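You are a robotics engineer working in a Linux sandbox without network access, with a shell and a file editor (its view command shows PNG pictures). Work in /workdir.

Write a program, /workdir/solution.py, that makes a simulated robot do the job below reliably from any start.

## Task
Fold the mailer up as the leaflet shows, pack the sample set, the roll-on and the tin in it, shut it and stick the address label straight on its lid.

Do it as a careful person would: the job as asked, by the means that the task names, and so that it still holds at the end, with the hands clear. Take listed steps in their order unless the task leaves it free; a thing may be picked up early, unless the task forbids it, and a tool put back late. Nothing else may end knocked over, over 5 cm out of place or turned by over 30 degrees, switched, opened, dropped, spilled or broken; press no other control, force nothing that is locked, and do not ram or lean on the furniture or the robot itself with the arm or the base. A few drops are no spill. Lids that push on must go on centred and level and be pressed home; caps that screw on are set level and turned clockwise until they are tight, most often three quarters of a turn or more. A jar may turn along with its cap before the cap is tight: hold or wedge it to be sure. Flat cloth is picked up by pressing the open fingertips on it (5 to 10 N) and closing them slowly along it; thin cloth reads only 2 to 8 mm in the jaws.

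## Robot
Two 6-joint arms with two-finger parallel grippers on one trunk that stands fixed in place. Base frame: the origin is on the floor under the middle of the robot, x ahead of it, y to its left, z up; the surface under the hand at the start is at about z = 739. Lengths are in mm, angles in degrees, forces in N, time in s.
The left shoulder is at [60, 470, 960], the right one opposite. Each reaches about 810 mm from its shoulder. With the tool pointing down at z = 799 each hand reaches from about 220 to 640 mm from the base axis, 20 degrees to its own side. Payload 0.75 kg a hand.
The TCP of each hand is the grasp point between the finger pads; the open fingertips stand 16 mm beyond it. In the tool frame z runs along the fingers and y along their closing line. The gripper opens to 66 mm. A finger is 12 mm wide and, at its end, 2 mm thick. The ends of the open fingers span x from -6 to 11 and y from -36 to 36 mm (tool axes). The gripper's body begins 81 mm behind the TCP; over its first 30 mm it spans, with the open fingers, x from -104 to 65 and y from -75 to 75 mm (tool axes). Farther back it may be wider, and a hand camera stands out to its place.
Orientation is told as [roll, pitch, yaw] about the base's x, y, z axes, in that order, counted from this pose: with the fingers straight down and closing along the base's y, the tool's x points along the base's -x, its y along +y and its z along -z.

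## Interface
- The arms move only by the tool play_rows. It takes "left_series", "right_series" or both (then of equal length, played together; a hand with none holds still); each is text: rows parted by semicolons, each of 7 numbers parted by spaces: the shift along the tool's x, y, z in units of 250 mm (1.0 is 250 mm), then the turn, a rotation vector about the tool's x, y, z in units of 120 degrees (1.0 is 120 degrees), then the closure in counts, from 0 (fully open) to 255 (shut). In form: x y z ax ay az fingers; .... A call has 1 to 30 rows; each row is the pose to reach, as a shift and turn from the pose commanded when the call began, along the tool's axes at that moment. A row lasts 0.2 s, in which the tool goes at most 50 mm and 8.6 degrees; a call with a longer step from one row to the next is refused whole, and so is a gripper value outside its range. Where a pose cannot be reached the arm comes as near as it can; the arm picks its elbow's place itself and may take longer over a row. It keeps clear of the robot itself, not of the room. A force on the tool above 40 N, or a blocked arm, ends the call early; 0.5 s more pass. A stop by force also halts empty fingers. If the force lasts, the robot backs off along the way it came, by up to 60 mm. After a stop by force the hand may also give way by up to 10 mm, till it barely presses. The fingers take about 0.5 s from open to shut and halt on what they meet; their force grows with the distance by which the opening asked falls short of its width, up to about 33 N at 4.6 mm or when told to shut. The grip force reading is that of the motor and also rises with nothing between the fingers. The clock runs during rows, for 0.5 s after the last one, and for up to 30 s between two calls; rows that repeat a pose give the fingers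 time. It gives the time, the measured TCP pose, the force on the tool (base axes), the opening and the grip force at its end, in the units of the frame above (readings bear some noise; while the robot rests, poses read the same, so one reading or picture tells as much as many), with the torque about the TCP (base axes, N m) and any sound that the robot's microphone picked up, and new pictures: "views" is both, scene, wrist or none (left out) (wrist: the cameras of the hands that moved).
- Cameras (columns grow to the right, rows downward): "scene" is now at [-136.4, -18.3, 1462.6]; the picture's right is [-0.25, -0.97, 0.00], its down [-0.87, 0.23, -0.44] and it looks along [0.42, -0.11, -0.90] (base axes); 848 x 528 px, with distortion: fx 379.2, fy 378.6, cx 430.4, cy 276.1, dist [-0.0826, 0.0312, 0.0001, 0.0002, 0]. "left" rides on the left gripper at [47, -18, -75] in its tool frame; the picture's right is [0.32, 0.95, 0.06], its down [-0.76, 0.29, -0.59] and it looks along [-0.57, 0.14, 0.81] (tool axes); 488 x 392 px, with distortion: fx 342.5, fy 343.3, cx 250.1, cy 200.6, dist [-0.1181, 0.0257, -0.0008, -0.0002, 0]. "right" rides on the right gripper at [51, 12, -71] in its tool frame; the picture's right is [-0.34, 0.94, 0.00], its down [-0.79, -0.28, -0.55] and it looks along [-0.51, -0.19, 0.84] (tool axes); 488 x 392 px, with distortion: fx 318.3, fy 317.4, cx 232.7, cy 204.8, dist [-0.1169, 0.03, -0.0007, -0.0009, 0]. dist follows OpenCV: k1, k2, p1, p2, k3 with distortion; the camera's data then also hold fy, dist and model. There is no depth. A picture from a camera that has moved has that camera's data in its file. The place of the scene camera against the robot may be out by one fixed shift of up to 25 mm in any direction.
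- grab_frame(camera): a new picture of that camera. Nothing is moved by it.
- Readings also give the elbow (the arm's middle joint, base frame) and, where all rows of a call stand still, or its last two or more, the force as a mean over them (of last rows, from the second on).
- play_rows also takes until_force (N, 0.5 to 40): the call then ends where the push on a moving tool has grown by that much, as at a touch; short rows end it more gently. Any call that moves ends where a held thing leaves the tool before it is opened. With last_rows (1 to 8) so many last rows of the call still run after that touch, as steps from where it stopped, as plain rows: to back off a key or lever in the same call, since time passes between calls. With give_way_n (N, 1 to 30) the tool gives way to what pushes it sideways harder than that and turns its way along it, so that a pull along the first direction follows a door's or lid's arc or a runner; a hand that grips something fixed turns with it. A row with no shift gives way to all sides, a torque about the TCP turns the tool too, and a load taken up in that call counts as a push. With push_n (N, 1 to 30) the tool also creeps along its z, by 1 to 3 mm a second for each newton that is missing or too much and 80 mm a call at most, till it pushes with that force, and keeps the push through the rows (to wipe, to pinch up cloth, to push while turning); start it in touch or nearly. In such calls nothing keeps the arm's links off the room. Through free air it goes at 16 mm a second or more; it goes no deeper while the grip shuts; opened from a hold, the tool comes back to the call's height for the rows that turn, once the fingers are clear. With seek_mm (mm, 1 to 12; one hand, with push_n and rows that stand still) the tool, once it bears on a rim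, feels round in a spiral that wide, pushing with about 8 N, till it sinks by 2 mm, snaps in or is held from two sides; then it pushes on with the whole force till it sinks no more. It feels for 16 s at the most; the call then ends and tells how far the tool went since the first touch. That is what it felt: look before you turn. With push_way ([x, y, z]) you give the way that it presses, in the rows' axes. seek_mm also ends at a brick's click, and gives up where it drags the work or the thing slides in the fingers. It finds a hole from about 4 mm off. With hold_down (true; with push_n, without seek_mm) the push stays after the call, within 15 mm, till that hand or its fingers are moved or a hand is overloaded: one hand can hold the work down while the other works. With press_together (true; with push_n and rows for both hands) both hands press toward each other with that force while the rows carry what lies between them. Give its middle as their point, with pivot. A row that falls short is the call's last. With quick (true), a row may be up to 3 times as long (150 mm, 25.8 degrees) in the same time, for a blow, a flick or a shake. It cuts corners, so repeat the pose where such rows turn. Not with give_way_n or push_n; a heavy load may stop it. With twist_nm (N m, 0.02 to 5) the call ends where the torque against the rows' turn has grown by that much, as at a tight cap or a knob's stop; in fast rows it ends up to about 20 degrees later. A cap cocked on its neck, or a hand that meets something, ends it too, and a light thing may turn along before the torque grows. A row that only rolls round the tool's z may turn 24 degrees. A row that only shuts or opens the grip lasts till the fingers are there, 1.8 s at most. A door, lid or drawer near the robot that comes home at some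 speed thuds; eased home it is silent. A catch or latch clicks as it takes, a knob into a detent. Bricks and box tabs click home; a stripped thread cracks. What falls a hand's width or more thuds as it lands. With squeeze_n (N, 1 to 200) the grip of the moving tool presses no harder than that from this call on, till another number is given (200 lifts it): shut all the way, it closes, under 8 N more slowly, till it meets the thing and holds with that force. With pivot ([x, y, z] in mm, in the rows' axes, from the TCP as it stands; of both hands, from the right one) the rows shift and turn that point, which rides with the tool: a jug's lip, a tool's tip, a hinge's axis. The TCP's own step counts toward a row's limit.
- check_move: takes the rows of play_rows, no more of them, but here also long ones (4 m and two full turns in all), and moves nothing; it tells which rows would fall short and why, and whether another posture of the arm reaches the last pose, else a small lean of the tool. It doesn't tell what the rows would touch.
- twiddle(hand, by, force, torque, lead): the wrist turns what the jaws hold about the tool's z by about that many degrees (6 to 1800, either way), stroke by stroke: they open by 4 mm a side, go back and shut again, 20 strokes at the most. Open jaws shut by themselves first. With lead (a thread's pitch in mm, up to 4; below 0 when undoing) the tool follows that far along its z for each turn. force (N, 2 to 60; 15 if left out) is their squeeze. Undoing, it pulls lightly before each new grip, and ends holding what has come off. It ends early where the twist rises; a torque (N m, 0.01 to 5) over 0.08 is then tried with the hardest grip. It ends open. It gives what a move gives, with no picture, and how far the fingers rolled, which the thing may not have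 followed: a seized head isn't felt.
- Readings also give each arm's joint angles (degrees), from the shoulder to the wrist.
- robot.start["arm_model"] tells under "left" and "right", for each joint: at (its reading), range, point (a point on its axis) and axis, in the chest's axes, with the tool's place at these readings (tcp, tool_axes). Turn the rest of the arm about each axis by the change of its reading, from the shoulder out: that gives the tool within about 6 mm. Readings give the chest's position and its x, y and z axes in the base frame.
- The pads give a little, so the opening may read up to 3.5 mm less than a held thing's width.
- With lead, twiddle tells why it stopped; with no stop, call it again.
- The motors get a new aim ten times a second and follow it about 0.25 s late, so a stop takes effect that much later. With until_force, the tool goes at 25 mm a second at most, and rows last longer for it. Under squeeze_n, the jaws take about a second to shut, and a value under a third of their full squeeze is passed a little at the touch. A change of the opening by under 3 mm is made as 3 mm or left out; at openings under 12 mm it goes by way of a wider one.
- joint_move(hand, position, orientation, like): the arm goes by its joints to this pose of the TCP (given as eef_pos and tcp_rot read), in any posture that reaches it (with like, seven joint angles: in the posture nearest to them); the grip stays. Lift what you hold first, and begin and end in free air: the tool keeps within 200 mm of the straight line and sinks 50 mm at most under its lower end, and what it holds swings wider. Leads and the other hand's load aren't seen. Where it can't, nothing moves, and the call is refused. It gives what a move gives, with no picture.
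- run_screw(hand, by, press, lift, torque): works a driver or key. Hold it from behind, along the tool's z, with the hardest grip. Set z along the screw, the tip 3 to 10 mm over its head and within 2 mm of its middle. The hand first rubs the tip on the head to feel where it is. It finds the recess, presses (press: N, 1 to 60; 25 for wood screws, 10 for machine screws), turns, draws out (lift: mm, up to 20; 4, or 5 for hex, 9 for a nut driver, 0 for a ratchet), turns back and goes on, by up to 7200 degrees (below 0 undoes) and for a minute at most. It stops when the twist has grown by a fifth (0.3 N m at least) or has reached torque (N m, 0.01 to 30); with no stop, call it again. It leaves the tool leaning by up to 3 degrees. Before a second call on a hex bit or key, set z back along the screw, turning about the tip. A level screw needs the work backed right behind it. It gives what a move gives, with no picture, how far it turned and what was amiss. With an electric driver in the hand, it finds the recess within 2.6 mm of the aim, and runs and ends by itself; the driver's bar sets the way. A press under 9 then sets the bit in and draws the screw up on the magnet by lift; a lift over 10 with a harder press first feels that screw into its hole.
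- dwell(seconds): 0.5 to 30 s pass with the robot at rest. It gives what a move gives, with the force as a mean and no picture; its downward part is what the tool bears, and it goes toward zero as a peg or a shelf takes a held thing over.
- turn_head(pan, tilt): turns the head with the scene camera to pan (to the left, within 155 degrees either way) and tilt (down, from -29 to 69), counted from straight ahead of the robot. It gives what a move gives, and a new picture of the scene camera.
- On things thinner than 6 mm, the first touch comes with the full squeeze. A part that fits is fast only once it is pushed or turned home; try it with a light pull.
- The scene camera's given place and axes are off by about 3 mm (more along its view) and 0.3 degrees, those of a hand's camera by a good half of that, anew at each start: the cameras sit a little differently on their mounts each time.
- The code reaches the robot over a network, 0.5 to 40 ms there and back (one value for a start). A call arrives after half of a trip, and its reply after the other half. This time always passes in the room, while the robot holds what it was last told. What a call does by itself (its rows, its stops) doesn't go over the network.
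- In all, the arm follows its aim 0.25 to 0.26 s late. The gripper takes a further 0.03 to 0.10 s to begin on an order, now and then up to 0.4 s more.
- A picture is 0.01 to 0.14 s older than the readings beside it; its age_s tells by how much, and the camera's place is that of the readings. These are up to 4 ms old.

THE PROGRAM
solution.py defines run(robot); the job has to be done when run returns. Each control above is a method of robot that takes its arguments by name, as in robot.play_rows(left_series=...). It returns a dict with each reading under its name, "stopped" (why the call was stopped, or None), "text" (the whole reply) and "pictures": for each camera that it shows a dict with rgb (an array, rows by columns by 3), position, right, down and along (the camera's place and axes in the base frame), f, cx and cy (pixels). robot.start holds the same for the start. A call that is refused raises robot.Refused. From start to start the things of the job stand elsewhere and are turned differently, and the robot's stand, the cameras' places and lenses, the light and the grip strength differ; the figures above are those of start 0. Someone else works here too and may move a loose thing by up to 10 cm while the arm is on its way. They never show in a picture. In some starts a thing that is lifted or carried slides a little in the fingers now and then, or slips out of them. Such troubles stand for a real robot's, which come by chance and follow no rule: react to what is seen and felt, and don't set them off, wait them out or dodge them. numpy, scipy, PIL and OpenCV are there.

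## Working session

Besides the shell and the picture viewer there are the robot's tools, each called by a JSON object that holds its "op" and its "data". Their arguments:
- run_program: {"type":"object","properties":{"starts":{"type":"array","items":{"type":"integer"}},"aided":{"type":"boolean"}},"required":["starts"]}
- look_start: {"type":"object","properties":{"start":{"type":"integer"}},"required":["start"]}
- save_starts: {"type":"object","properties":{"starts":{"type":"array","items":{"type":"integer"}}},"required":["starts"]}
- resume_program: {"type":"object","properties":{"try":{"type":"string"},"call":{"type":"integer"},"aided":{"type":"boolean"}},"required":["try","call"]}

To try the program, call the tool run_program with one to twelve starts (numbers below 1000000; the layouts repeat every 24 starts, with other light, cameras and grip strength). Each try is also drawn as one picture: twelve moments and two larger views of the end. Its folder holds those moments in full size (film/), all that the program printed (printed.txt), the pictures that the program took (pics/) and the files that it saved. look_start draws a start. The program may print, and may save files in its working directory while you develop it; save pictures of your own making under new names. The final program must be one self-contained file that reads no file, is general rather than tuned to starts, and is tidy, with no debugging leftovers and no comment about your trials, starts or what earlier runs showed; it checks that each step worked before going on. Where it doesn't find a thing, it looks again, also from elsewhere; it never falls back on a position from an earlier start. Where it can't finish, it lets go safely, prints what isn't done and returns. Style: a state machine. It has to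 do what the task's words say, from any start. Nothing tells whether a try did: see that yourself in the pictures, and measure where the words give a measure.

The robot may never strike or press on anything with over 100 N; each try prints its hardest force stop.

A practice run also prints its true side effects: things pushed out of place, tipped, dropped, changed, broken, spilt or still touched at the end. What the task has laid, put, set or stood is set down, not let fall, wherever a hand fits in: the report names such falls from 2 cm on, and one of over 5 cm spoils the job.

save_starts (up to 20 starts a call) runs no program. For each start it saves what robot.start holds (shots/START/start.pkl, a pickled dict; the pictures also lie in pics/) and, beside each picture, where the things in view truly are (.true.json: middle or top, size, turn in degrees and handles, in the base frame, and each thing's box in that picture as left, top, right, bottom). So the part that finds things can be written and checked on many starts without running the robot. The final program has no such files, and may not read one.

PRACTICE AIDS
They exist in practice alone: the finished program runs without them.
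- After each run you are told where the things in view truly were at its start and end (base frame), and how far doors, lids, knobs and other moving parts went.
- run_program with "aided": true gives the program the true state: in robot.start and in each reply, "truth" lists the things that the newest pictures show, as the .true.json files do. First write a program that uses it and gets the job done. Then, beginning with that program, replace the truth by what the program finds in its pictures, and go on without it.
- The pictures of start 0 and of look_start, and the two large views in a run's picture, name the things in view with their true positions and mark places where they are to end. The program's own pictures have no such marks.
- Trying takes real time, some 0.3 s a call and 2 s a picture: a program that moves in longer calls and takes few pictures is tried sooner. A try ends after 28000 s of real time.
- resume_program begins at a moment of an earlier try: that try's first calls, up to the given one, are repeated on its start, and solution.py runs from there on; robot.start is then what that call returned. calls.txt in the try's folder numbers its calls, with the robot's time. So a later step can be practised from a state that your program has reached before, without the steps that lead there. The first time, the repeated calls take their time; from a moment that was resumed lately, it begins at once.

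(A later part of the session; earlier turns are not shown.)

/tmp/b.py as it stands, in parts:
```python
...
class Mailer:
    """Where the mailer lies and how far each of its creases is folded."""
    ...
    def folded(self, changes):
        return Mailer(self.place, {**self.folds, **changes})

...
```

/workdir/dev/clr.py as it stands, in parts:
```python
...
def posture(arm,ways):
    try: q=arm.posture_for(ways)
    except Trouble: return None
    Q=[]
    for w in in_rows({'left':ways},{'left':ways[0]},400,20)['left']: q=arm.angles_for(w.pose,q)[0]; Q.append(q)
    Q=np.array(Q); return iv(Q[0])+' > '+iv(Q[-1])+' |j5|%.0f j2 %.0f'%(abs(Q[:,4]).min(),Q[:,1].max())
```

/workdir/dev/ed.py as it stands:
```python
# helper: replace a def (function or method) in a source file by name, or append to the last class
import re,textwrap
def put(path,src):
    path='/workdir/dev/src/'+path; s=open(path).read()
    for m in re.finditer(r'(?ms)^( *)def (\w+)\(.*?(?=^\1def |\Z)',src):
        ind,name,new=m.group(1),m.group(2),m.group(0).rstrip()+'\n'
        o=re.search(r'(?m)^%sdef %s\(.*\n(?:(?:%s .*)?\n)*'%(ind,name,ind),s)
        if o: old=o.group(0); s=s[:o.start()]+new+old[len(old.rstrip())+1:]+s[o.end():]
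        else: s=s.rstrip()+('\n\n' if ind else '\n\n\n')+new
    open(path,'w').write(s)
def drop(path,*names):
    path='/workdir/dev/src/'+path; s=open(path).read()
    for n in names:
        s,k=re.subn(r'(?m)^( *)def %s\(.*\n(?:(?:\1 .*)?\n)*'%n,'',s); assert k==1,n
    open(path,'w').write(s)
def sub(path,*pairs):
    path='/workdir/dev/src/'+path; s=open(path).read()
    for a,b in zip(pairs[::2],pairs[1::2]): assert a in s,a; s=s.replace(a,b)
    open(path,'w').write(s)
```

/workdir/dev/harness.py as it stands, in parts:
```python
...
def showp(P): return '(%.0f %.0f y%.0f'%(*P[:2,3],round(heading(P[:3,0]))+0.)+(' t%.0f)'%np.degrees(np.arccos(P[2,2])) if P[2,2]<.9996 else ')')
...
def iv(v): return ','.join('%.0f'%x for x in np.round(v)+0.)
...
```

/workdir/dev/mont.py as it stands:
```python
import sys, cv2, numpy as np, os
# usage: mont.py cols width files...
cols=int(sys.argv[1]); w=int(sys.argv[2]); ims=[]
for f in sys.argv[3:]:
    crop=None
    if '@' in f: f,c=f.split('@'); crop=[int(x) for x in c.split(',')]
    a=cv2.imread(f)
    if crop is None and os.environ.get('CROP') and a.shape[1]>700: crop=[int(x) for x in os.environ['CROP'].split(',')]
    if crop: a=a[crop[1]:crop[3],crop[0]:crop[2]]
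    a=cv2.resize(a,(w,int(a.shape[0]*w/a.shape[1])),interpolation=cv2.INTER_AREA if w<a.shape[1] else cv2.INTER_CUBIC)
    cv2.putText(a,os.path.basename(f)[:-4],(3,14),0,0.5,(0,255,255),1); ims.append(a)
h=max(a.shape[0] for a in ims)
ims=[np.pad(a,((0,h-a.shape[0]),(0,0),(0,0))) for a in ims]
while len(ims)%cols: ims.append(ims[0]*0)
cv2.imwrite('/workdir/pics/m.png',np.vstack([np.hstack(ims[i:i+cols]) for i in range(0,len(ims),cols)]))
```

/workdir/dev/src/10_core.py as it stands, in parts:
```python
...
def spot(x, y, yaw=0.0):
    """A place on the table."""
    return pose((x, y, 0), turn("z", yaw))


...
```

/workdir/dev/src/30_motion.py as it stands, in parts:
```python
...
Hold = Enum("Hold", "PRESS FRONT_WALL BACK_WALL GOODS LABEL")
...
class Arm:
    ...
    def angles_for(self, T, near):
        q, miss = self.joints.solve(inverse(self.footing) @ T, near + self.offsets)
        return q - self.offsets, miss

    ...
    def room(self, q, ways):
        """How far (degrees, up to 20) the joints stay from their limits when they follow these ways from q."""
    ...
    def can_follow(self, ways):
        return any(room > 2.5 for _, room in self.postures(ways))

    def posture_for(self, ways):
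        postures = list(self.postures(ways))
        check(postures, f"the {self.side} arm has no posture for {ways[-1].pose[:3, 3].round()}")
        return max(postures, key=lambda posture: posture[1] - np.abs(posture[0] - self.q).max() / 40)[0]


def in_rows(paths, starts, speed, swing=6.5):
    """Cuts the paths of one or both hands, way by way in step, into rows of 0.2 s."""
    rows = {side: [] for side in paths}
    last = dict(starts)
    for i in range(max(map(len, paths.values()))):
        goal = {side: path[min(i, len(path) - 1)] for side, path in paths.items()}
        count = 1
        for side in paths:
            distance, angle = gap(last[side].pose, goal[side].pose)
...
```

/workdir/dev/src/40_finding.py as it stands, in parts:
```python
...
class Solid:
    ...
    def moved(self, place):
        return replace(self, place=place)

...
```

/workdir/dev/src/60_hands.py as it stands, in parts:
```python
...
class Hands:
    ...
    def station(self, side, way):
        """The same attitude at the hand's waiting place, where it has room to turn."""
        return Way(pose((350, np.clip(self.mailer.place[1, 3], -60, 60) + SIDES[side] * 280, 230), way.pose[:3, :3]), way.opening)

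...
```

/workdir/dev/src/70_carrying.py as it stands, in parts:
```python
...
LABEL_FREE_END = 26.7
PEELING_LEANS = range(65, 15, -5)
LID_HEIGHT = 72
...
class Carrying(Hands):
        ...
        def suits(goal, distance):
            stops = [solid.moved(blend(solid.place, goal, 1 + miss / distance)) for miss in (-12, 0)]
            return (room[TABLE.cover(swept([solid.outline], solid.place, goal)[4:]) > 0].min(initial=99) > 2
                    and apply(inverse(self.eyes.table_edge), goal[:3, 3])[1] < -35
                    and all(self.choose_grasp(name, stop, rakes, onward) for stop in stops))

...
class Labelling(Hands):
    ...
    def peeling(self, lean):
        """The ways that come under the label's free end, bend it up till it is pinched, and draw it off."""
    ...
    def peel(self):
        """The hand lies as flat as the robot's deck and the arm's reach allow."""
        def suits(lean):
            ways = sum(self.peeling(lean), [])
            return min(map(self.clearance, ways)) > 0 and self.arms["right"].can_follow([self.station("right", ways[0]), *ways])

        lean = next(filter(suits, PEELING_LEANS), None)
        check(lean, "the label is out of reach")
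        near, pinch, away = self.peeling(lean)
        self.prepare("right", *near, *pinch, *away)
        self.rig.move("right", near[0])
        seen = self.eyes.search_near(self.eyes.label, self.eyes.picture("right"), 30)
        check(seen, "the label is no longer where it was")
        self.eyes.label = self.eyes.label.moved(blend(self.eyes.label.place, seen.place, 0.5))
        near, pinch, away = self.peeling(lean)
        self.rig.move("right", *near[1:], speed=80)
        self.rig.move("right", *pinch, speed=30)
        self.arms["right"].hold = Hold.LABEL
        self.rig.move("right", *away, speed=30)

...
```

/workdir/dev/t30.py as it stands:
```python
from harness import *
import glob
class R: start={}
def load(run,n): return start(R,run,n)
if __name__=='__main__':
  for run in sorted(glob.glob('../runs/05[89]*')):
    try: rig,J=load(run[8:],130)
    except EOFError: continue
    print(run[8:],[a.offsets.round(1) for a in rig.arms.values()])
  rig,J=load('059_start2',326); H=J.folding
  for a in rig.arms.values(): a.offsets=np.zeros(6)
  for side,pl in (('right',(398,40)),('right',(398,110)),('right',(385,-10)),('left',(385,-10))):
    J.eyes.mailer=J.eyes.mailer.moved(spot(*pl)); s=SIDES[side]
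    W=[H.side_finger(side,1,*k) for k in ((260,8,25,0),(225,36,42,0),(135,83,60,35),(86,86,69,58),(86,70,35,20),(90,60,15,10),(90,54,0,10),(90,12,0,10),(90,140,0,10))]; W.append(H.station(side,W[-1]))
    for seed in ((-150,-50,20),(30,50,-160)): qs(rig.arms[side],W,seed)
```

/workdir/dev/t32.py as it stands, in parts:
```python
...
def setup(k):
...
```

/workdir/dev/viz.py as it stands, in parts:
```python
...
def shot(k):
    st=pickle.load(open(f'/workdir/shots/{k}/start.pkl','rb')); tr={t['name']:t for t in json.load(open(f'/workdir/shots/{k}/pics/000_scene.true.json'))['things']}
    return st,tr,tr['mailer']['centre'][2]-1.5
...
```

```bash
cd /workdir/dev; grep -v '^$' ../runs/071_start12/out.txt | tail -30 | cut -c1-220; cat t32.py | head -40
```

```text
  92 123s peel:316  q 37,-24,144,132,-32,-18
#! right peel:317 room j3 8 jump 69
  93 125s peel:317  [R lag 3,0,6 F 3,0,2 o66]
# 095_right address label (355 -451 y3) ERR 0,4,0
lean 45
#! right peel:322 room j4 -5 jump 27 [R lag 3,0,6 F 3,1,2 o66]Traceback (most recent call last):
  File "solution.py", line 8, in run
    try: exec(compile('from harness import *\n'+src,'exp','exec'),env)
         ~~~~^^^^^^^^^^^^^^^^^^^^^^^^^^^^^^^^^^^^^^^^^^^^^^^^^^^^^^^^^
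  File "exp", line 12, in <module>
  File "/workdir/dev/src/80_job.py", line 256, in peel_label
    self.labelling.peel()
    ~~~~~~~~~~~~~~~~~~~^^
  File "/workdir/dev/src/70_carrying.py", line 322, in peel
    self.rig.move("right", *near[1:], speed=80)
    ~~~~~~~~~~~~~^^^^^^^^^^^^^^^^^^^^^^^^^^^^^^
  File "/workdir/dev/src/30_motion.py", line 217, in move
    self.move_both({side: ways}, speed, **options)
    ~~~~~~~~~~~~~~^^^^^^^^^^^^^^^^^^^^^^^^^^^^^^^^
  File "/workdir/dev/harness.py", line 53, in move_both
    try: super().move_both(paths,*a,**k)
         ~~~~~~~~~~~~~~~~~^^^^^^^^^^^^^^
  File "/workdir/dev/src/30_motion.py", line 221, in move_both
    rows = {side: [Way(T, way.opening) for T, way in zip(self.arms[side].commands(ways), ways)] for side, ways in aims.items()}
                                                         ~~~~~~~~~~~~~~~~~~~~~~~~^^^^^^
  File "/workdir/dev/harness.py", line 137, in commands
    return _c(s,ways)
  File "/workdir/dev/src/30_motion.py", line 135, in commands
    raise Trouble(f"the {self.side} arm does not reach {way.pose[:3, 3].round()}")
S.Trouble: the right arm does not reach [ 299. -457.  117.]
# parking plans and pack-graspability over the layouts
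from harness import *
import viz
LINES=pickle.load(open('lines.pkl','rb'))
def F(**k): return {n:k[short(n)] for n in PANELS if short(n) in k}
BOX=F(fw=90,bw=90,lfe=90,lbe=90,low=90,lwt=90,liw=90,rfe=90,rbe=90,row=90,rwt=90,riw=90)
def setup(k):
    st,tr,tz=viz.shot(k); R=type('R',(),dict(start=st)); rig=Rig(R); e=Eyes(rig); J=Job(rig,e)
    e.label=replace(LABEL,place=spot(*tr['address label']['centre'][:2],tr['address label']['yaw']+90)); e.table_edge,e.leaflet=LINES[k]
    e.mailer=Mailer(spot(*tr['mailer']['centre'][:2],tr['mailer']['yaw']+90))
    e.goods={n:replace(g,size=vec(*tr[n]['size'][:2]),place=spot(*tr[n]['centre'][:2],tr[n]['yaw'])) for n,g in GOODS.items()}
    e.observe=lambda *a:e.mailer; e.review_goods=lambda:None; J.log=[]
    def park(n,p):
        C=J.carrying; ok=C.choose_grasp(n,e.goods[n],PARKING_RAKES,lambda s,r:[C.grasp(replace(s,place=p),r)])[0]
        J.log.append('%s%s>%s%s'%(n[0],showp(e.goods[n].place),showp(p),'' if ok else '!!')); e.goods[n]=replace(e.goods[n],place=p)
    def slide(p): J.log.append('slide'+showp(p)); e.mailer=e.mailer.moved(p)
    J.carrying.park=park; J.slide=slide; return J
px=lambda p:np.array([[(460-q[1])/2,(720-q[0])/2] for q in p]).astype(np.int32)
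def draw(J,k):
    e=J.eyes; im=np.full((280,330,3),40,np.uint8)
    for c in e.mailer.corners(): cv2.polylines(im,[px(c)],True,(170,150,240))
    for c in Mailer(J.places()[0]).corners(): cv2.polylines(im,[px(c)],True,(70,70,100))
    for g in e.goods.values(): cv2.polylines(im,[px(g.corners())],True,(0,255,255))
    for L in (e.table_edge,e.leaflet): cv2.polylines(im,[px(apply(L,[(-900,0,0),(900,0,0)]))],False,(255,255,255))
    for x in range(200,800,100):
        for y in range(-200,500,100): cv2.circle(im,tuple(px([(x,y)])[0].tolist()),2 if y==0 else 1,(255,120,0),-1)
    cv2.putText(im,str(k),(3,14),0,.5,(0,255,255)); return im
if __name__=='__main__':
    ims=[]
    for k in eval(sys.argv[1]):
        J=setup(k); e=J.eyes; g0=dict(e.goods)
        for i in range(9):
            if J.lay_out()!=State.LAY_OUT: break
        e.mailer=Mailer(PACKING_PLACE).folded(BOX); im=draw(J,k)
        for g in g0.values(): cv2.polylines(im,[px(g.corners())],True,(0,110,0))
        ims.append(im); print(k,'edge %.0f'%e.table_edge[1,3],*J.log,'P2',showp(J.places()[1]),showp(J.places()[2]),end=' | ')
        C=J.carrying
        while e.goods:
            ok={n:C.choose_grasp(n,g,PACKING_RAKES,lambda *_:[]) for n,g in e.goods.items()}; ok={n:v for n,v in ok.items() if v[0]}
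            if not ok: print('STUCK',list(e.goods),end=''); break
```

```bash
cd /workdir/dev; cat > t52.py <<'E'
from t30 import *
for run in ('071_start12','071_start17','071_start16'):
    rig,J=load(run,90); a=rig.arms['right']; L=J.labelling; e=J.eyes
    print(run,showp(e.label.place),a.offsets.round(1),a.joints.range.tolist() if run=='071_start12' else '')
    for lean in (65,55,45,35,25):
        n,p,w=L.peeling(lean); W=[L.station('right',n[0]),*n,*p,*w]
        print(' lean',lean,'clr %.0f'%min(map(L.clearance,W[1:])))
        seen=[]
        for wrist in ((0, 50, 0), (0, 50, 120), (0, 50, -120), (0, -40, 0), (0, -40, 120), (0, -40, -120)):
            q=a.angles_for(W[0].pose,vec(45,35,85,*wrist))[0]
            if any(abs(q-s).max()<2 for s in seen): continue
            seen.append(q); room=a.room(q,W); o=[]
            if room<-3: continue
            for x in (W[0],n[0],n[1],n[2],p[-1],w[-1]):
                q,m=a.angles_for(x.pose,q); o.append(iv(q))
            print('    room %.0f'%room,' | '.join(o))
E
python3 t52.py
```

```text
071_start12 (356 -455 y4) [ 1.5  0.1 -0.4 -4.7  1.6  2.5] [[-175.0, 175.0], [-104.0, 70.0], [2.0, 178.0], [-175.0, 175.0], [-105.0, 126.0], [-175.0, 175.0]]
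 lean 65 clr 0
 lean 55 clr 0
 lean 45 clr 2
    room 5 38,-24,145,133,-33,-18 | 0,-36,170,59,1,31 | 0,-10,172,1,-29,89 | 0,1,169,2,-37,88 | 0,-3,169,2,-33,89 | 0,-38,169,26,3,65
 lean 35 clr 20
    room 13 34,-22,138,-25,35,139 | 0,-33,161,9,16,83 | 1,-15,164,-8,-6,99 | 1,-5,163,1,-14,91 | 1,-9,163,-2,-10,93 | 0,-35,161,8,17,83
 lean 25 clr 40
    room 19 30,-18,131,-11,44,124 | 1,-27,152,6,29,85 | 1,-13,156,8,10,83 | 1,-5,155,12,3,79 | 1,-9,155,9,8,83 | 1,-29,153,6,30,85
071_start17 (464 -434 y19) [-0.2 -0.6  0.1  2.1 -2.  -0.9] 
 lean 65 clr 49
    room 15 31,-27,159,31,-17,63 | -17,8,159,-44,-52,101 | -14,22,156,-37,-61,92 | -11,26,152,-33,-60,92 | -11,24,152,-33,-59,93 | -15,2,157,-45,-47,106
 lean 55 clr 90
    room 19 30,-28,152,100,-7,-6 | -13,-3,155,125,35,-62 | -11,12,153,140,44,-78 | -8,17,149,144,45,-80 | -8,15,150,143,43,-78 | -12,-5,153,121,32,-56
    room 1 30,-28,152,-80,11,174 | -13,-3,155,-55,-31,118 | -11,11,153,-40,-40,102 | -8,17,149,-36,-41,100 | -8,15,150,-37,-39,102 | -11,-5,153,-59,-28,124
 lean 45 clr 101
    room -2 29,-27,145,-23,20,117 | -8,-7,148,91,21,-23 | -7,6,148,125,25,-58 | -5,12,145,133,27,-66 | -5,9,145,130,25,-62 | -8,-8,147,85,21,-17
 lean 35 clr 117
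    room 19 27,-23,138,-11,33,105 | -4,-7,139,38,23,32 | -3,4,140,74,15,-4 | -2,10,138,92,14,-21 | -2,7,138,80,14,-9 | -5,-8,139,37,23,33
 lean 25 clr 137
    room 20 26,-19,131,-7,46,100 | -1,-4,129,14,34,59 | 0,6,132,22,23,50 | 0,11,131,26,19,46 | 0,8,131,22,21,50 | -2,-5,131,14,34,57
071_start16 (412 -427 y-23) [-0.9  0.3  0.4  3.1 -0.5 -3.7] 
 lean 65 clr 17
    room 20 60,-5,142,-80,67,-134 | 54,12,156,-101,63,-100 | 50,25,154,-111,65,-88 | 44,28,151,-117,65,-87 | 44,27,152,-117,65,-88 | 51,6,155,-101,61,-107
    room 20 60,-5,142,100,-66,46 | 54,12,156,79,-62,80 | 50,25,154,69,-64,92 | 44,28,151,63,-64,93 | 44,27,152,63,-64,92 | 51,6,155,79,-60,73
 lean 55 clr 45
    room 19 56,-10,139,-70,60,-147 | 47,0,154,-94,50,-119 | 44,14,153,-108,51,-101 | 38,19,151,-116,51,-98 | 39,17,151,-114,50,-100 | 45,-3,153,-92,49,-124
    room 20 56,-10,139,110,-60,33 | 47,0,154,86,-49,61 | 44,14,153,72,-50,79 | 38,19,151,64,-50,82 | 39,17,151,66,-49,80 | 45,-3,153,88,-48,56
 lean 45 clr 55
    room 13 51,-12,135,-57,56,-162 | 39,-7,150,-79,40,-143 | 36,6,150,-99,37,-120 | 32,12,149,-108,37,-114 | 33,9,149,-104,36,-117 | 39,-9,149,-76,40,-146
    room 20 51,-12,135,123,-55,18 | 39,-7,150,101,-39,37 | 36,6,150,81,-37,60 | 32,12,149,72,-36,66 | 33,9,149,76,-35,63 | 39,-9,149,104,-39,34
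 lean 35 clr 74
    room 19 45,-13,131,137,-54,2 | 31,-10,144,125,-35,8 | 29,2,146,103,-27,31 | 26,8,144,92,-25,40 | 27,5,144,98,-26,34 | 32,-11,144,125,-36,7
 lean 25 clr 92
    room 19 39,-12,126,151,-56,-12 | 24,-9,136,148,-37,-20 | 22,2,139,135,-26,-6 | 20,7,139,127,-21,1 | 21,4,139,133,-24,-5 | 25,-10,138,147,-38,-18
```

```bash
cd /workdir/dev; cat > t51.py <<'E'
# feasibility of peeling by lean
from t32 import *
from multiprocessing import Pool
J=setup(0); a=J.rig.arms['right']; L=J.labelling; e=J.eyes; e.goods={}; e.mailer=Mailer(PACKING_PLACE).folded({n:90 for n in PANELS if n!='floor'})
def bend(ways,skip=0):
    q=a.posture_for(ways); b=[]
    for w0,w1 in zip(ways,ways[1:]):
        c=[]
        for w in in_rows({'right':[w1]},{'right':w0},50)['right']: q=a.angles_for(w.pose,q)[0]; c.append(abs(q[4]))
        b.append(min(c))
    return b[0],min(b[1:])
def row(p):
    e.label=LABEL.moved(spot(*p)); o=[]
    for lean in range(65,5,-5):
        W=sum(L.peeling(lean),[]); W=[L.station('right',W[0]),*W]
        o.append('%2d/%2d'%bend(W) if min(map(L.clearance,W))>0 and a.can_follow(W) else '  -  ')
    return '%-14s'%iv(p)+' '.join(o)
P=[(*t['centre'][:2],t['yaw']+90) for t in (viz.shot(k)[1]['address label'] for k in range(24))]
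P+=[(x,y,yaw) for x in (280,320) for y in (-450,-300) for yaw in (-25,0,20)]
with Pool(4) as p:
    for k,r in enumerate(p.map(row,P)): print('%2d'%k,r)
E
nproc; time python3 t51.py
```

```text
2
 0 395,-345,-19  65/62 60/57 55/51 51/45 47/40 45/35 43/31 43/29 44/28 46/29 49/31 53/35
 1 429,-353,26   22/49 14/37   -    0/18   -   11/10 16/ 7 22/ 7 29/12 36/19 43/26 50/32
 2 487,-443,-37  61/59 56/53 52/48 48/43 45/38 43/35 42/33 43/32 45/32 48/34 52/37 56/41
 3 394,-421,-23  63/62 57/56 52/50 46/43 42/36 39/30 38/26 38/23 40/23 43/24 47/27 51/32
 4 467,-390,27   21/49 12/40   -    1/25  9/20 15/17 21/13 26/13 32/17 39/23 45/29 52/36
 5 414,-347,-5   55/56 49/48 43/42 37/36 32/30 30/24 29/20 32/18 35/20 40/23 45/28 51/33
 6 470,-358,-38  69/65 65/60 62/56 58/51 56/48 54/44 53/42 52/40 53/40 54/40 56/42 59/44
 7 470,-496,25   22/55 13/49   -     -   11/31 18/26 25/23 31/22 37/24 42/27 48/32 53/37
 8 416,-389,9    40/49 32/36 24/24 15/13  7/ 6   -     -   21/ 3 29/ 9 36/17 42/24 49/30
 9 542,-378,11   35/39 26/29 18/19 10/ 9  0/ 0  6/ 0 15/ 3 24/12 33/20 41/28 49/35 56/43
10 574,-323,-3   43/40 35/33 28/27 23/23 21/19 23/17 27/19 33/23 40/29 47/36 54/43 60/50
11 570,-426,-4   42/38 33/29 23/20 15/13 10/10 12/ 8 19/10 27/16 35/23 43/31 51/38 58/46
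12 358,-451,3      -     -     -     -     -   10/ 1   -     -   31/ 6 37/13 43/20 49/26
13 491,-382,-45  71/66 67/62 64/58 61/54 58/50 57/47 55/45 55/43 55/43 56/43 58/44 61/46
14 523,-302,4    44/42 36/34 29/27 22/21 18/18 19/14 23/14 29/18 36/24 43/30 50/37 58/44
15 426,-448,24   23/55 14/46   -    1/33  9/28 16/22 23/17 29/16 34/17 39/21 45/26 50/32
16 409,-429,-22  61/60 55/53 49/47 43/41 38/34 36/28 35/24 36/21 38/21 42/24 46/27 51/32
17 459,-435,19   27/49 18/39 10/31  2/23   -   12/16 19/12 25/11 31/15 38/21 44/28 51/34
18 441,-405,-9   54/52 46/43 38/36 31/29 25/25 23/20 24/15 28/14 33/17 39/22 45/27 51/33
19 455,-422,2    44/47 35/35 26/24 17/14  8/ 7   -   14/ 4 21/ 5 29/12 36/19 43/26 50/33
20 514,-347,25   23/42 14/32   -    0/16  5/12 12/10 18/ 8 25/13 33/19 40/27 48/34 55/41
21 422,-415,-6   53/52 45/42 36/33 28/26 22/21 19/17 21/13 26/11 31/14 37/19 43/25 50/31
22 377,-394,16     -     -   16/21   -     -    8/ 3   -     -   29/ 7 36/14 42/21 48/28
23 404,-322,-15  63/61 58/55 53/49 49/44 45/38 43/34 41/30 42/28 43/28 46/29 49/32 53/36
24 280,-450,-25    -     -     -     -     -     -     -   53/27 52/24 51/23 52/24 54/27
25 280,-450,0      -     -     -     -     -     -     -   40/ 5 43/ 8 46/13 49/19 53/24
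26 280,-450,20     -     -     -     -     -     -     -     -   39/14 45/16 49/20 53/25
27 280,-300,-25    -     -     -     -     -     -     -   59/42 57/39 56/37 56/36 56/35
28 280,-300,0      -     -     -     -     -     -   43/32 45/29 46/26 47/26 49/27 52/30
29 280,-300,20     -     -     -     -     -     -     -     -   37/14 41/17 45/21 50/26
30 320,-450,-25    -     -     -     -     -     -   46/28 45/24 45/22 46/22 48/24 52/27
31 320,-450,0      -     -     -     -     -     -   26/ 6   -   35/ 6 40/12 45/19 50/25
32 320,-450,20     -     -     -     -     -     -   25/18 31/14 37/13 42/16 46/20 50/25
33 320,-300,-25    -     -     -     -     -     -   57/43 56/40 54/38 54/36 54/36 56/36
34 320,-300,0      -     -     -     -     -     -   41/28 41/25 42/24 44/24 47/27 51/30
35 320,-300,20     -     -     -     -     -     -   24/13 28/10 33/11 38/16 43/21 49/27
real	0m28.330s
user	0m54.908s
sys	0m0.167s
```

```bash
cd /workdir/dev; cat > e_.py <<'E'
from ed import *
sub('30_motion.py','''        return max(postures, key=lambda posture: posture[1] - np.abs(posture[0] - self.q).max() / 40)[0]
''','''        return max(postures, key=lambda posture: posture[1] - np.abs(posture[0] - self.q).max() / 40)[0]

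    def keeps_wrist_bent(self, ways):
        """Whether the wrist stays well off straight along these ways; there it would have to whirl round."""
        q = self.posture_for(ways)
        for way in in_rows({self.side: ways}, {self.side: ways[0]}, 50)[self.side]:
            q = self.angles_for(way.pose, q)[0]
            if abs(q[4] + self.offsets[4]) < 10:
                return False
        return True
''')
sub('70_carrying.py','PEELING_LEANS = range(65, 15, -5)','PEELING_LEANS = range(65, 10, -5)',
'''        def suits(lean):
            ways = sum(self.peeling(lean), [])
            return min(map(self.clearance, ways)) > 0 and self.arms["right"].can_follow([self.station("right", ways[0]), *ways])

        lean = next(filter(suits, PEELING_LEANS), None)
''','''        def suits(lean):
            ways = sum(self.peeling(lean), [])
            ways.insert(0, self.station("right", ways[0]))
            return min(map(self.clearance, ways)) > 0 and arm.can_follow(ways) and arm.keeps_wrist_bent(ways)

        arm = self.arms["right"]
        lean = next(filter(suits, PEELING_LEANS), None)
''','''        self.arms["right"].hold = Hold.LABEL
''','''        arm.hold = Hold.LABEL
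''')
E
python3 e_.py; sed -i 's/^force=.*/force={491:45,426:15,395:55}/' exp.py; cat exp.py | head -5; cat loader.py; diff loader.py ../solution.py && echo same
```

```text
import S,os; S.TRIES=4; TEyes.cheat=False
rig,J=start(robot)
x=rig.truth['address label']['centre'][0]
force={491:45,426:15,395:55}
for k,l in force.items():
import sys, traceback, shutil
sys.path.insert(0,'/workdir/dev')
def run(robot):
    env={'robot':robot}
    out=open('out.txt','w',buffering=1); old=sys.stdout; sys.stdout=out
    src=open('/workdir/dev/exp.py').read(); open('exp.py','w').write(src)
    import build; open('built.py','w').write(build.text())
    try: exec(compile('from harness import *\n'+src,'exp','exec'),env)
    except Exception: traceback.print_exc(file=out)
    try: env["rig"].call("grab_frame",camera="scene")
    except Exception: pass
    sys.stdout=old; out.close()
same
```

{"op": "run_program", "data": {"starts": [12,22,13,15], "aided": true}}

```text
start 12: the program ran to its end; ended at 133 s after 108 calls; force stops 1, the hardest at 42 N; side effects: wj label is still touched; picture: runs/072_start12/film.png
truly, at the start (base frame, mm): mailer middle [285.0, -124.0, 736.0], turned -88.0 degrees; sample set middle [509.0, 111.0, 743.0], turned -111.0 degrees; mailer inside top [289.0, -124.0, 738.0], turned -88.0 degrees; roll-on middle [384.0, 110.0, 743.0], turned 78.0 degrees; tin middle [269.0, 208.0, 743.0], turned 140.0 degrees; address label middle [358.0, -451.0, 810.0], turned -87.0 degrees; mailer left inner wall middle [277.0, 86.0, 736.0], turned to 0.0 degrees (shut 90.0, open 0.0); mailer left wall top middle [278.0, 48.0, 736.0], turned to 0.0 degrees (shut 90.0, open 0.0); mailer left back ear middle [374.0, 0.0, 736.0], turned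 to 0.0 degrees (shut 90.0, open 0.0); mailer left outer wall middle [280.0, 9.0, 736.0], turned to -0.0 degrees (shut 90.0, open 0.0); mailer left lid wing middle [468.0, -4.0, 736.0], turned to 0.0 degrees (shut 90.0, open 0.0); mailer back wall middle [380.0, -121.0, 736.0], turned to -0.0 degrees (shut 90.0, open 0.0); mailer right back ear middle [383.0, -242.0, 736.0], turned to 0.0 degrees (shut 90.0, open 0.0); mailer right outer wall middle [291.0, -258.0, 736.0], turned to -0.0 degrees (shut 90.0, open 0.0); mailer lid middle [473.0, -117.0, 736.0], turned to -0.0 degrees (shut 90.0, open 0.0); mailer right wall top middle [292.0, -297.0, 736.0], turned to 0.0 degrees (shut 90.0, open 0.0)
truly, at the end (base frame, mm): mailer middle [285.0, -124.0, 736.0], turned -88.0 degrees; sample set middle [509.0, 111.0, 743.0], turned -111.0 degrees; mailer inside top [289.0, -124.0, 738.0], turned -88.0 degrees; roll-on middle [384.0, 110.0, 743.0], turned 78.0 degrees; tin middle [269.0, 208.0, 743.0], turned 140.0 degrees; address label middle [367.0, -450.0, 823.0], turned -86.0 degrees; label feeder middle [402.0, -448.0, 772.0], turned -85.0 degrees; mailer right inner wall middle [294.0, -335.0, 736.0], turned to 0.0 degrees (shut 90.0, open 0.0); mailer right wall top middle [292.0, -297.0, 736.0], turned to 0.0 degrees (shut 90.0, open 0.0); mailer right outer wall middle [291.0, -258.0, 736.0], turned to -0.0 degrees (shut 90.0, open 0.0); mailer right back ear middle [383.0, -242.0, 736.0], turned to 0.0 degrees (shut 90.0, open 0.0); mailer right front ear middle [197.0, -249.0, 736.0], turned to -0.0 degrees (shut 90.0, open 0.0); face cloth middle [350.0, -710.0, 761.0], its own corners [[319.0, -652.0, 740.0], [384.0, -747.0, 742.0], [419.0, -809.0,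 740.0], [386.0, -662.0, 771.0]], 23% lying open; mailer right lid wing middle [477.0, -231.0, 736.0], turned to 0.0 degrees (shut 90.0, open 0.0); mailer back wall middle [380.0, -121.0, 736.0], turned to -0.0 degrees (shut 90.0, open 0.0); mailer front wall middle [191.0, -128.0, 736.0], turned to 0.0 degrees (shut 90.0, open 0.0)
truly, parts that move: mailer left inner wall turns from 90 (shut) to 0 (open) degrees: 0 at the start, 0 to 0 on the way, 0 at the end; mailer left wall top turns from 90 (shut) to 0 (open) degrees: 0 at the start, 0 to 0 on the way, 0 at the end; mailer left back ear turns from 90 (shut) to 0 (open) degrees: 0 at the start, 0 to 0 on the way, 0 at the end; mailer left outer wall turns from 90 (shut) to 0 (open) degrees: -0 at the start, -0 to -0 on the way, -0 at the end; mailer left lid wing turns from 90 (shut) to 0 (open) degrees: 0 at the start, 0 to 0 on the way, 0 at the end; mailer back wall turns from 90 (shut) to 0 (open) degrees: -0 at the start, -0 to -0 on the way, -0 at the end; mailer right back ear turns from 90 (shut) to 0 (open) degrees: 0 at the start, 0 to 0 on the way, 0 at the end; mailer right outer wall turns from 90 (shut) to 0 (open) degrees: -0 at the start, -0 to -0 on the way, -0 at the end

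start 22: the program ran to its end; ended at 148 s after 114 calls; force stops 0; side effects: wj label is still touched; picture: runs/072_start22/film.png
truly, at the start (base frame, mm): mailer middle [292.0, -130.0, 738.0], turned -93.0 degrees; sample set middle [494.0, 97.0, 745.0], turned -177.0 degrees; mailer inside top [296.0, -130.0, 740.0], turned -93.0 degrees; roll-on middle [424.0, 225.0, 744.0], turned -76.0 degrees; tin middle [305.0, 229.0, 745.0], turned 114.0 degrees; address label middle [377.0, -394.0, 812.0], turned -74.0 degrees; label feeder middle [419.0, -382.0, 774.0], turned -74.0 degrees; mailer right back ear middle [378.0, -257.0, 738.0], turned to 0.0 degrees (shut 90.0, open 0.0); mailer right lid wing middle [473.0, -254.0, 738.0], turned to 0.0 degrees (shut 90.0, open 0.0); mailer left inner wall middle [305.0, 81.0, 738.0], turned to 0.0 degrees (shut 90.0, open 0.0); mailer left wall top middle [303.0, 43.0, 738.0], turned to 0.0 degrees (shut 90.0, open 0.0); mailer right outer wall middle [284.0, -264.0, 738.0], turned to -0.0 degrees (shut 90.0, open 0.0); mailer right wall top middle [282.0, -303.0, 738.0], turned to 0.0 degrees (shut 90.0, open 0.0); mailer left outer wall middle [300.0, 4.0, 738.0], turned to -0.0 degrees (shut 90.0, open 0.0); mailer right inner wall middle [280.0, -341.0, 738.0], turned to 0.0 degrees (shut 90.0, open 0.0); mailer back wall middle [387.0, -136.0, 738.0], turned to -0.0 degrees (shut 90.0, open 0.0)
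truly, at the end (base frame, mm): mailer middle [292.0, -130.0, 738.0], turned -93.0 degrees; sample set middle [494.0, 97.0, 745.0], turned -177.0 degrees; mailer inside top [296.0, -130.0, 740.0], turned -93.0 degrees; roll-on middle [424.0, 225.0, 744.0], turned -76.0 degrees; tin middle [305.0, 229.0, 745.0], turned 114.0 degrees; address label middle [299.0, -151.0, 846.0], turned -93.0 degrees; mailer front wall middle [198.0, -124.0, 738.0], turned to 0.0 degrees (shut 90.0, open 0.0); mailer right outer wall middle [284.0, -264.0, 738.0], turned to -0.0 degrees (shut 90.0, open 0.0); mailer right front ear middle [192.0, -246.0, 738.0], turned to -0.0 degrees (shut 90.0, open 0.0); mailer back wall middle [387.0, -136.0, 738.0], turned to -0.0 degrees (shut 90.0, open 0.0); mailer left outer wall middle [300.0, 4.0, 738.0], turned to -0.0 degrees (shut 90.0, open 0.0); mailer left front ear middle [207.0, -3.0, 738.0], turned to -0.0 degrees (shut 90.0, open 0.0); mailer left back ear middle [393.0, -14.0, 738.0], turned to 0.0 degrees (shut 90.0, open 0.0); mailer right wall top middle [282.0, -303.0, 738.0], turned to 0.0 degrees (shut 90.0, open 0.0); mailer right back ear middle [378.0, -257.0, 738.0], turned to 0.0 degrees (shut 90.0, open 0.0); mailer left wall top middle [303.0, 43.0, 738.0], turned to 0.0 degrees (shut 90.0, open 0.0)
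truly, parts that move: mailer right back ear turns from 90 (shut) to 0 (open) degrees: 0 at the start, 0 to 0 on the way, 0 at the end; mailer right lid wing turns from 90 (shut) to 0 (open) degrees: 0 at the start, 0 to 0 on the way, 0 at the end; mailer left inner wall turns from 90 (shut) to 0 (open) degrees: 0 at the start, 0 to 0 on the way, 0 at the end; mailer left wall top turns from 90 (shut) to 0 (open) degrees: 0 at the start, 0 to 0 on the way, 0 at the end; mailer right outer wall turns from 90 (shut) to 0 (open) degrees: -0 at the start, -0 to -0 on the way, -0 at the end; mailer right wall top turns from 90 (shut) to 0 (open) degrees: 0 at the start, 0 to 0 on the way, 0 at the end; mailer left outer wall turns from 90 (shut) to 0 (open) degrees: -0 at the start, -0 to -0 on the way, -0 at the end; mailer right inner wall turns from 90 (shut) to 0 (open) degrees: 0 at the start, 0 to 0 on the way, 0 at the end

start 13: the program ran to its end; ended at 146 s after 119 calls; force stops 0; side effects: wj label is still touched; picture: runs/072_start13/film.png
truly, at the start (base frame, mm): mailer middle [259.0, -83.0, 736.0], turned -89.0 degrees; sample set middle [572.0, 112.0, 743.0], turned -14.0 degrees; mailer inside top [263.0, -83.0, 738.0], turned -89.0 degrees; roll-on middle [371.0, 161.0, 743.0], turned -177.0 degrees; tin middle [258.0, 234.0, 743.0], turned -39.0 degrees; address label middle [491.0, -382.0, 810.0], turned -135.0 degrees; mailer left back ear middle [350.0, 40.0, 736.0], turned to 0.0 degrees (shut 90.0, open 0.0); mailer back wall middle [354.0, -81.0, 736.0], turned to -0.0 degrees (shut 90.0, open 0.0); mailer left wall top middle [256.0, 90.0, 736.0], turned to 0.0 degrees (shut 90.0, open 0.0); mailer left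 inner wall middle [255.0, 128.0, 736.0], turned to 0.0 degrees (shut 90.0, open 0.0); mailer left outer wall middle [257.0, 51.0, 736.0], turned to -0.0 degrees (shut 90.0, open 0.0); mailer right back ear middle [354.0, -203.0, 736.0], turned to 0.0 degrees (shut 90.0, open 0.0); mailer left lid wing middle [444.0, 34.0, 736.0], turned to 0.0 degrees (shut 90.0, open 0.0); mailer right outer wall middle [261.0, -217.0, 736.0], turned to -0.0 degrees (shut 90.0, open 0.0); mailer lid middle [446.0, -80.0, 736.0], turned to -0.0 degrees (shut 90.0, open 0.0); mailer right lid wing middle [448.0, -193.0, 736.0], turned to 0.0 degrees (shut 90.0, open 0.0)
truly, at the end (base frame, mm): mailer middle [259.0, -83.0, 736.0], turned -89.0 degrees; sample set middle [572.0, 112.0, 743.0], turned -14.0 degrees; mailer inside top [263.0, -83.0, 738.0], turned -89.0 degrees; roll-on middle [371.0, 161.0, 743.0], turned -177.0 degrees; tin middle [258.0, 234.0, 743.0], turned -39.0 degrees; address label middle [265.0, -101.0, 848.0], turned -88.0 degrees; mailer front wall middle [165.0, -85.0, 736.0], turned to 0.0 degrees (shut 90.0, open 0.0); mailer right outer wall middle [261.0, -217.0, 736.0], turned to -0.0 degrees (shut 90.0, open 0.0); mailer right front ear middle [168.0, -206.0, 736.0], turned to -0.0 degrees (shut 90.0, open 0.0); mailer back wall middle [354.0, -81.0, 736.0], turned to -0.0 degrees (shut 90.0, open 0.0); mailer left outer wall middle [257.0, 51.0, 736.0], turned to -0.0 degrees (shut 90.0, open 0.0); mailer left back ear middle [350.0, 40.0, 736.0], turned to 0.0 degrees (shut 90.0, open 0.0); mailer right wall top middle [262.0, -256.0, 736.0], turned to 0.0 degrees (shut 90.0, open 0.0); mailer right back ear middle [354.0, -203.0, 736.0], turned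 to 0.0 degrees (shut 90.0, open 0.0); mailer left wall top middle [256.0, 90.0, 736.0], turned to 0.0 degrees (shut 90.0, open 0.0); mailer right inner wall middle [263.0, -294.0, 736.0], turned to 0.0 degrees (shut 90.0, open 0.0)
truly, parts that move: mailer left back ear turns from 90 (shut) to 0 (open) degrees: 0 at the start, 0 to 0 on the way, 0 at the end; mailer back wall turns from 90 (shut) to 0 (open) degrees: -0 at the start, -0 to -0 on the way, -0 at the end; mailer left wall top turns from 90 (shut) to 0 (open) degrees: 0 at the start, 0 to 0 on the way, 0 at the end; mailer left inner wall turns from 90 (shut) to 0 (open) degrees: 0 at the start, 0 to 0 on the way, 0 at the end; mailer left outer wall turns from 90 (shut) to 0 (open) degrees: -0 at the start, -0 to -0 on the way, -0 at the end; mailer right back ear turns from 90 (shut) to 0 (open) degrees: 0 at the start, 0 to 0 on the way, 0 at the end; mailer left lid wing turns from 90 (shut) to 0 (open) degrees: 0 at the start, 0 to 0 on the way, 0 at the end; mailer right outer wall turns from 90 (shut) to 0 (open) degrees: -0 at the start, -0 to -0 on the way, -0 at the end

start 15: the program ran to its end; ended at 151 s after 120 calls; force stops 0; side effects: wj label is still touched; picture: runs/072_start15/film.png
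truly, at the start (base frame, mm): mailer middle [322.0, -56.0, 737.0], turned -117.0 degrees; sample set middle [465.0, 225.0, 744.0], turned -149.0 degrees; mailer inside top [326.0, -58.0, 739.0], turned -117.0 degrees; roll-on middle [560.0, 79.0, 744.0], turned -27.0 degrees; tin middle [247.0, 152.0, 744.0], turned -179.0 degrees; address label middle [426.0, -448.0, 811.0], turned -66.0 degrees; mailer right back ear middle [349.0, -207.0, 737.0], turned to 0.0 degrees (shut 90.0, open 0.0); mailer right lid wing middle [437.0, -243.0, 737.0], turned to 0.0 degrees (shut 90.0, open 0.0); mailer left front ear middle [295.0, 94.0, 737.0], turned to -0.0 degrees (shut 90.0, open 0.0); mailer left wall top middle [402.0, 97.0, 737.0], turned to 0.0 degrees (shut 90.0, open 0.0); mailer left outer wall middle [384.0, 63.0, 737.0], turned to -0.0 degrees (shut 90.0, open 0.0); mailer left inner wall middle [419.0, 131.0, 737.0], turned to 0.0 degrees (shut 90.0, open 0.0); mailer right outer wall middle [261.0, -175.0, 737.0], turned to -0.0 degrees (shut 90.0, open 0.0); mailer back wall middle [406.0, -100.0, 737.0], turned to -0.0 degrees (shut 90.0, open 0.0); mailer lid middle [489.0, -142.0, 737.0], turned to -0.0 degrees (shut 90.0, open 0.0); mailer right wall top middle [243.0, -210.0, 737.0], turned to 0.0 degrees (shut 90.0, open 0.0)
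truly, at the end (base frame, mm): mailer middle [322.0, -56.0, 737.0], turned -117.0 degrees; sample set middle [465.0, 225.0, 744.0], turned -149.0 degrees; mailer inside top [326.0, -58.0, 739.0], turned -117.0 degrees; roll-on middle [560.0, 79.0, 744.0], turned -27.0 degrees; tin middle [247.0, 152.0, 744.0], turned -179.0 degrees; address label middle [321.0, -78.0, 841.0], turned -117.0 degrees; mailer front wall middle [239.0, -13.0, 737.0], turned to 0.0 degrees (shut 90.0, open 0.0); mailer right outer wall middle [261.0, -175.0, 737.0], turned to -0.0 degrees (shut 90.0, open 0.0); mailer right front ear middle [184.0, -121.0, 737.0], turned to -0.0 degrees (shut 90.0, open 0.0); mailer back wall middle [406.0, -100.0, 737.0], turned to -0.0 degrees (shut 90.0, open 0.0); mailer left outer wall middle [384.0, 63.0, 737.0], turned to -0.0 degrees (shut 90.0, open 0.0); mailer left front ear middle [295.0, 94.0, 737.0], turned to -0.0 degrees (shut 90.0, open 0.0); mailer right wall top middle [243.0, -210.0, 737.0], turned to 0.0 degrees (shut 90.0, open 0.0); mailer left back ear middle [461.0, 9.0, 737.0], turned to 0.0 degrees (shut 90.0, open 0.0); mailer right back ear middle [349.0, -207.0, 737.0], turned to 0.0 degrees (shut 90.0, open 0.0); mailer left wall top middle [402.0, 97.0, 737.0], turned to 0.0 degrees (shut 90.0, open 0.0)
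truly, parts that move: mailer right back ear turns from 90 (shut) to 0 (open) degrees: 0 at the start, 0 to 0 on the way, 0 at the end; mailer right lid wing turns from 90 (shut) to 0 (open) degrees: 0 at the start, 0 to 0 on the way, 0 at the end; mailer left front ear turns from 90 (shut) to 0 (open) degrees: -0 at the start, -0 to -0 on the way, -0 at the end; mailer left wall top turns from 90 (shut) to 0 (open) degrees: 0 at the start, 0 to 0 on the way, 0 at the end; mailer left outer wall turns from 90 (shut) to 0 (open) degrees: -0 at the start, -0 to -0 on the way, -0 at the end; mailer left inner wall turns from 90 (shut) to 0 (open) degrees: 0 at the start, 0 to 0 on the way, 0 at the end; mailer right outer wall turns from 90 (shut) to 0 (open) degrees: -0 at the start, -0 to -0 on the way, -0 at the end; mailer back wall turns from 90 (shut) to 0 (open) degrees: -0 at the start, -0 to -0 on the way, -0 at the end
```

```bash
cd /workdir/dev; for k in 12 22 13 15; do echo "== $k"; grep -a -E 'lean|REL|INSPECT|LEAN|#!' ../runs/072_start$k/out.txt | tail -6 | cut -c1-200; done; ./show 072_start12 90 120 200
```

```text
== 12
lean 35
lean 30
lean 25
lean 20
lean 20
lean 20
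== 22
lean 55
#! right peel:319 room j3 5 jump 39
lean 55
REL peeled 104 [29.9  0.3 -1.6] -73.0 40 [419.0, -382.0, 774.0]
REL laying 109 [30.8  0.  -0.9] -94.0 34 [419.0, -382.0, 774.0]
INSPECT (2 -3 y0)
== 13
lean 45
lean 45
lean 45
REL peeled 110 [27.1  1.  -1.2] -135.0 49 [521.0, -412.0, 772.0]
REL laying 114 [28.2  1.3 -1.8] -88.0 34 [521.0, -412.0, 772.0]
INSPECT (-1 -2 y1)
== 15
lean 15
lean 15
lean 15
REL peeled 110 [29.4  0.4 -0.6] -67.0 76 [466.0, -431.0, 773.0]
REL laying 115 [32.1  0.8 -3.1] -117.0 33 [466.0, -431.0, 773.0]
INSPECT (2 0 y0)
  90 119s clear_view:39  q 5,-15,122,5,71,4
# seek address label (356 -455 y4) ERR 1,0,1
lean 65
lean 60
lean 55
lean 50
lean 45
lean 40
lean 35
lean 30
lean 25
lean 20
lean 20
  92 122s peel:318  q 28,-16,127,-6,49,119
  93 124s peel:319  [R lag -2,-1,2 F 4,1,-1 o66]
# 095_right address label (354 -455 y3) ERR -1,0,0
lean 20
  96 127s peel:324  [R lag -1,2,-1 F -4,-1,1 o49]
  97 128s peel:325  [R lag 0,0,0 F -1,0,-3 o50]
  99 129s peel:325 addr(355,-455,78 y-87 t0) [R lag -1,-1,-1 F 3,-1,-4 o42]
  101 130s peel:325 addr(355,-455,80 y-87 t0) [R lag -3,2,-2 F 2,1,-3 o35]
  103 131s peel:325 addr(357,-455,84 y-87 t0) [R lag 0,1,0 F 0,1,-4 o28]
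  105 132s peel:325 addr(359,-455,86 y-87 t0) [R lag -1,1,0 F 3,1,-3 o15]
  107 132s peel:325 addr(364,-454,88 y-86 t1) STOPPED stopped in row 2 (right hand): the force on the tool passed its limit at 42 N (the reading [R lag 0,0,0 F 2,-1,1 o1]Traceback (most recent call la
  File "solution.py", line 8, in run
    try: exec(compile('from harness import *\n'+src,'exp','exec'),env)
         ~~~~^^^^^^^^^^^^^^^^^^^^^^^^^^^^^^^^^^^^^^^^^^^^^^^^^^^^^^^^^
  File "exp", line 12, in <module>
  File "/workdir/dev/src/80_job.py", line 256, in peel_label
    self.labelling.peel()
    ~~~~~~~~~~~~~~~~~~~^^
  File "/workdir/dev/src/70_carrying.py", line 325, in peel
    self.rig.move("right", *pinch, speed=30)
    ~~~~~~~~~~~~~^^^^^^^^^^^^^^^^^^^^^^^^^^^
  File "/workdir/dev/src/30_motion.py", line 226, in move
    self.move_both({side: ways}, speed, **options)
    ~~~~~~~~~~~~~~^^^^^^^^^^^^^^^^^^^^^^^^^^^^^^^^
  File "/workdir/dev/harness.py", line 50, in move_both
    s.move_both({h:p[i:i+s.split] or p[-1:] for h,p in paths.items()},*a,**k)
    ~~~~~~~~~~~^^^^^^^^^^^^^^^^^^^^^^^^^^^^^^^^^^^^^^^^^^^^^^^^^^^^^^^^^^^^^^
  File "/workdir/dev/harness.py", line 53, in move_both
    try: super().move_both(paths,*a,**k)
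         ~~~~~~~~~~~~~~~~~^^^^^^^^^^^^^^
  File "/workdir/dev/src/30_motion.py", line 233, in move_both
    done = self.play({side: ways[:30] for side, ways in rows.items()}, options)
  File "/workdir/dev/src/30_motion.py", line 260, in play
    raise Trouble(f"the move was stopped: {stopped}")
S.Trouble: the move was stopped: stopped in row 2 (right hand): the force on the tool passed its limit at 42 N (the readings are from after the stop); the commanded pose is now the measured one
```

```bash
cd /workdir/dev; ls ../runs/072_start12/pics | tail -16; python3 mont.py 3 480 $(ls ../runs/072_start12/pics/*right.png | tail -5) $(ls ../runs/072_start12/film/* | tail -1); ls ../runs/072_start12/film
```

```text
107_scene.json
107_scene.png
111_right.json
111_right.png
115_right.json
115_right.png
117_right.json
117_right.png
119_right.json
119_right.png
121_right.json
121_right.png
123_right.json
123_right.png
125_scene.json
125_scene.png
00_0s.png
01_11s.png
02_24s.png
03_48s.png
04_60s.png
05_78s.png
06_91s.png
07_110s.png
08_115s.png
09_117s.png
10_119s.png
11_133s.png
```

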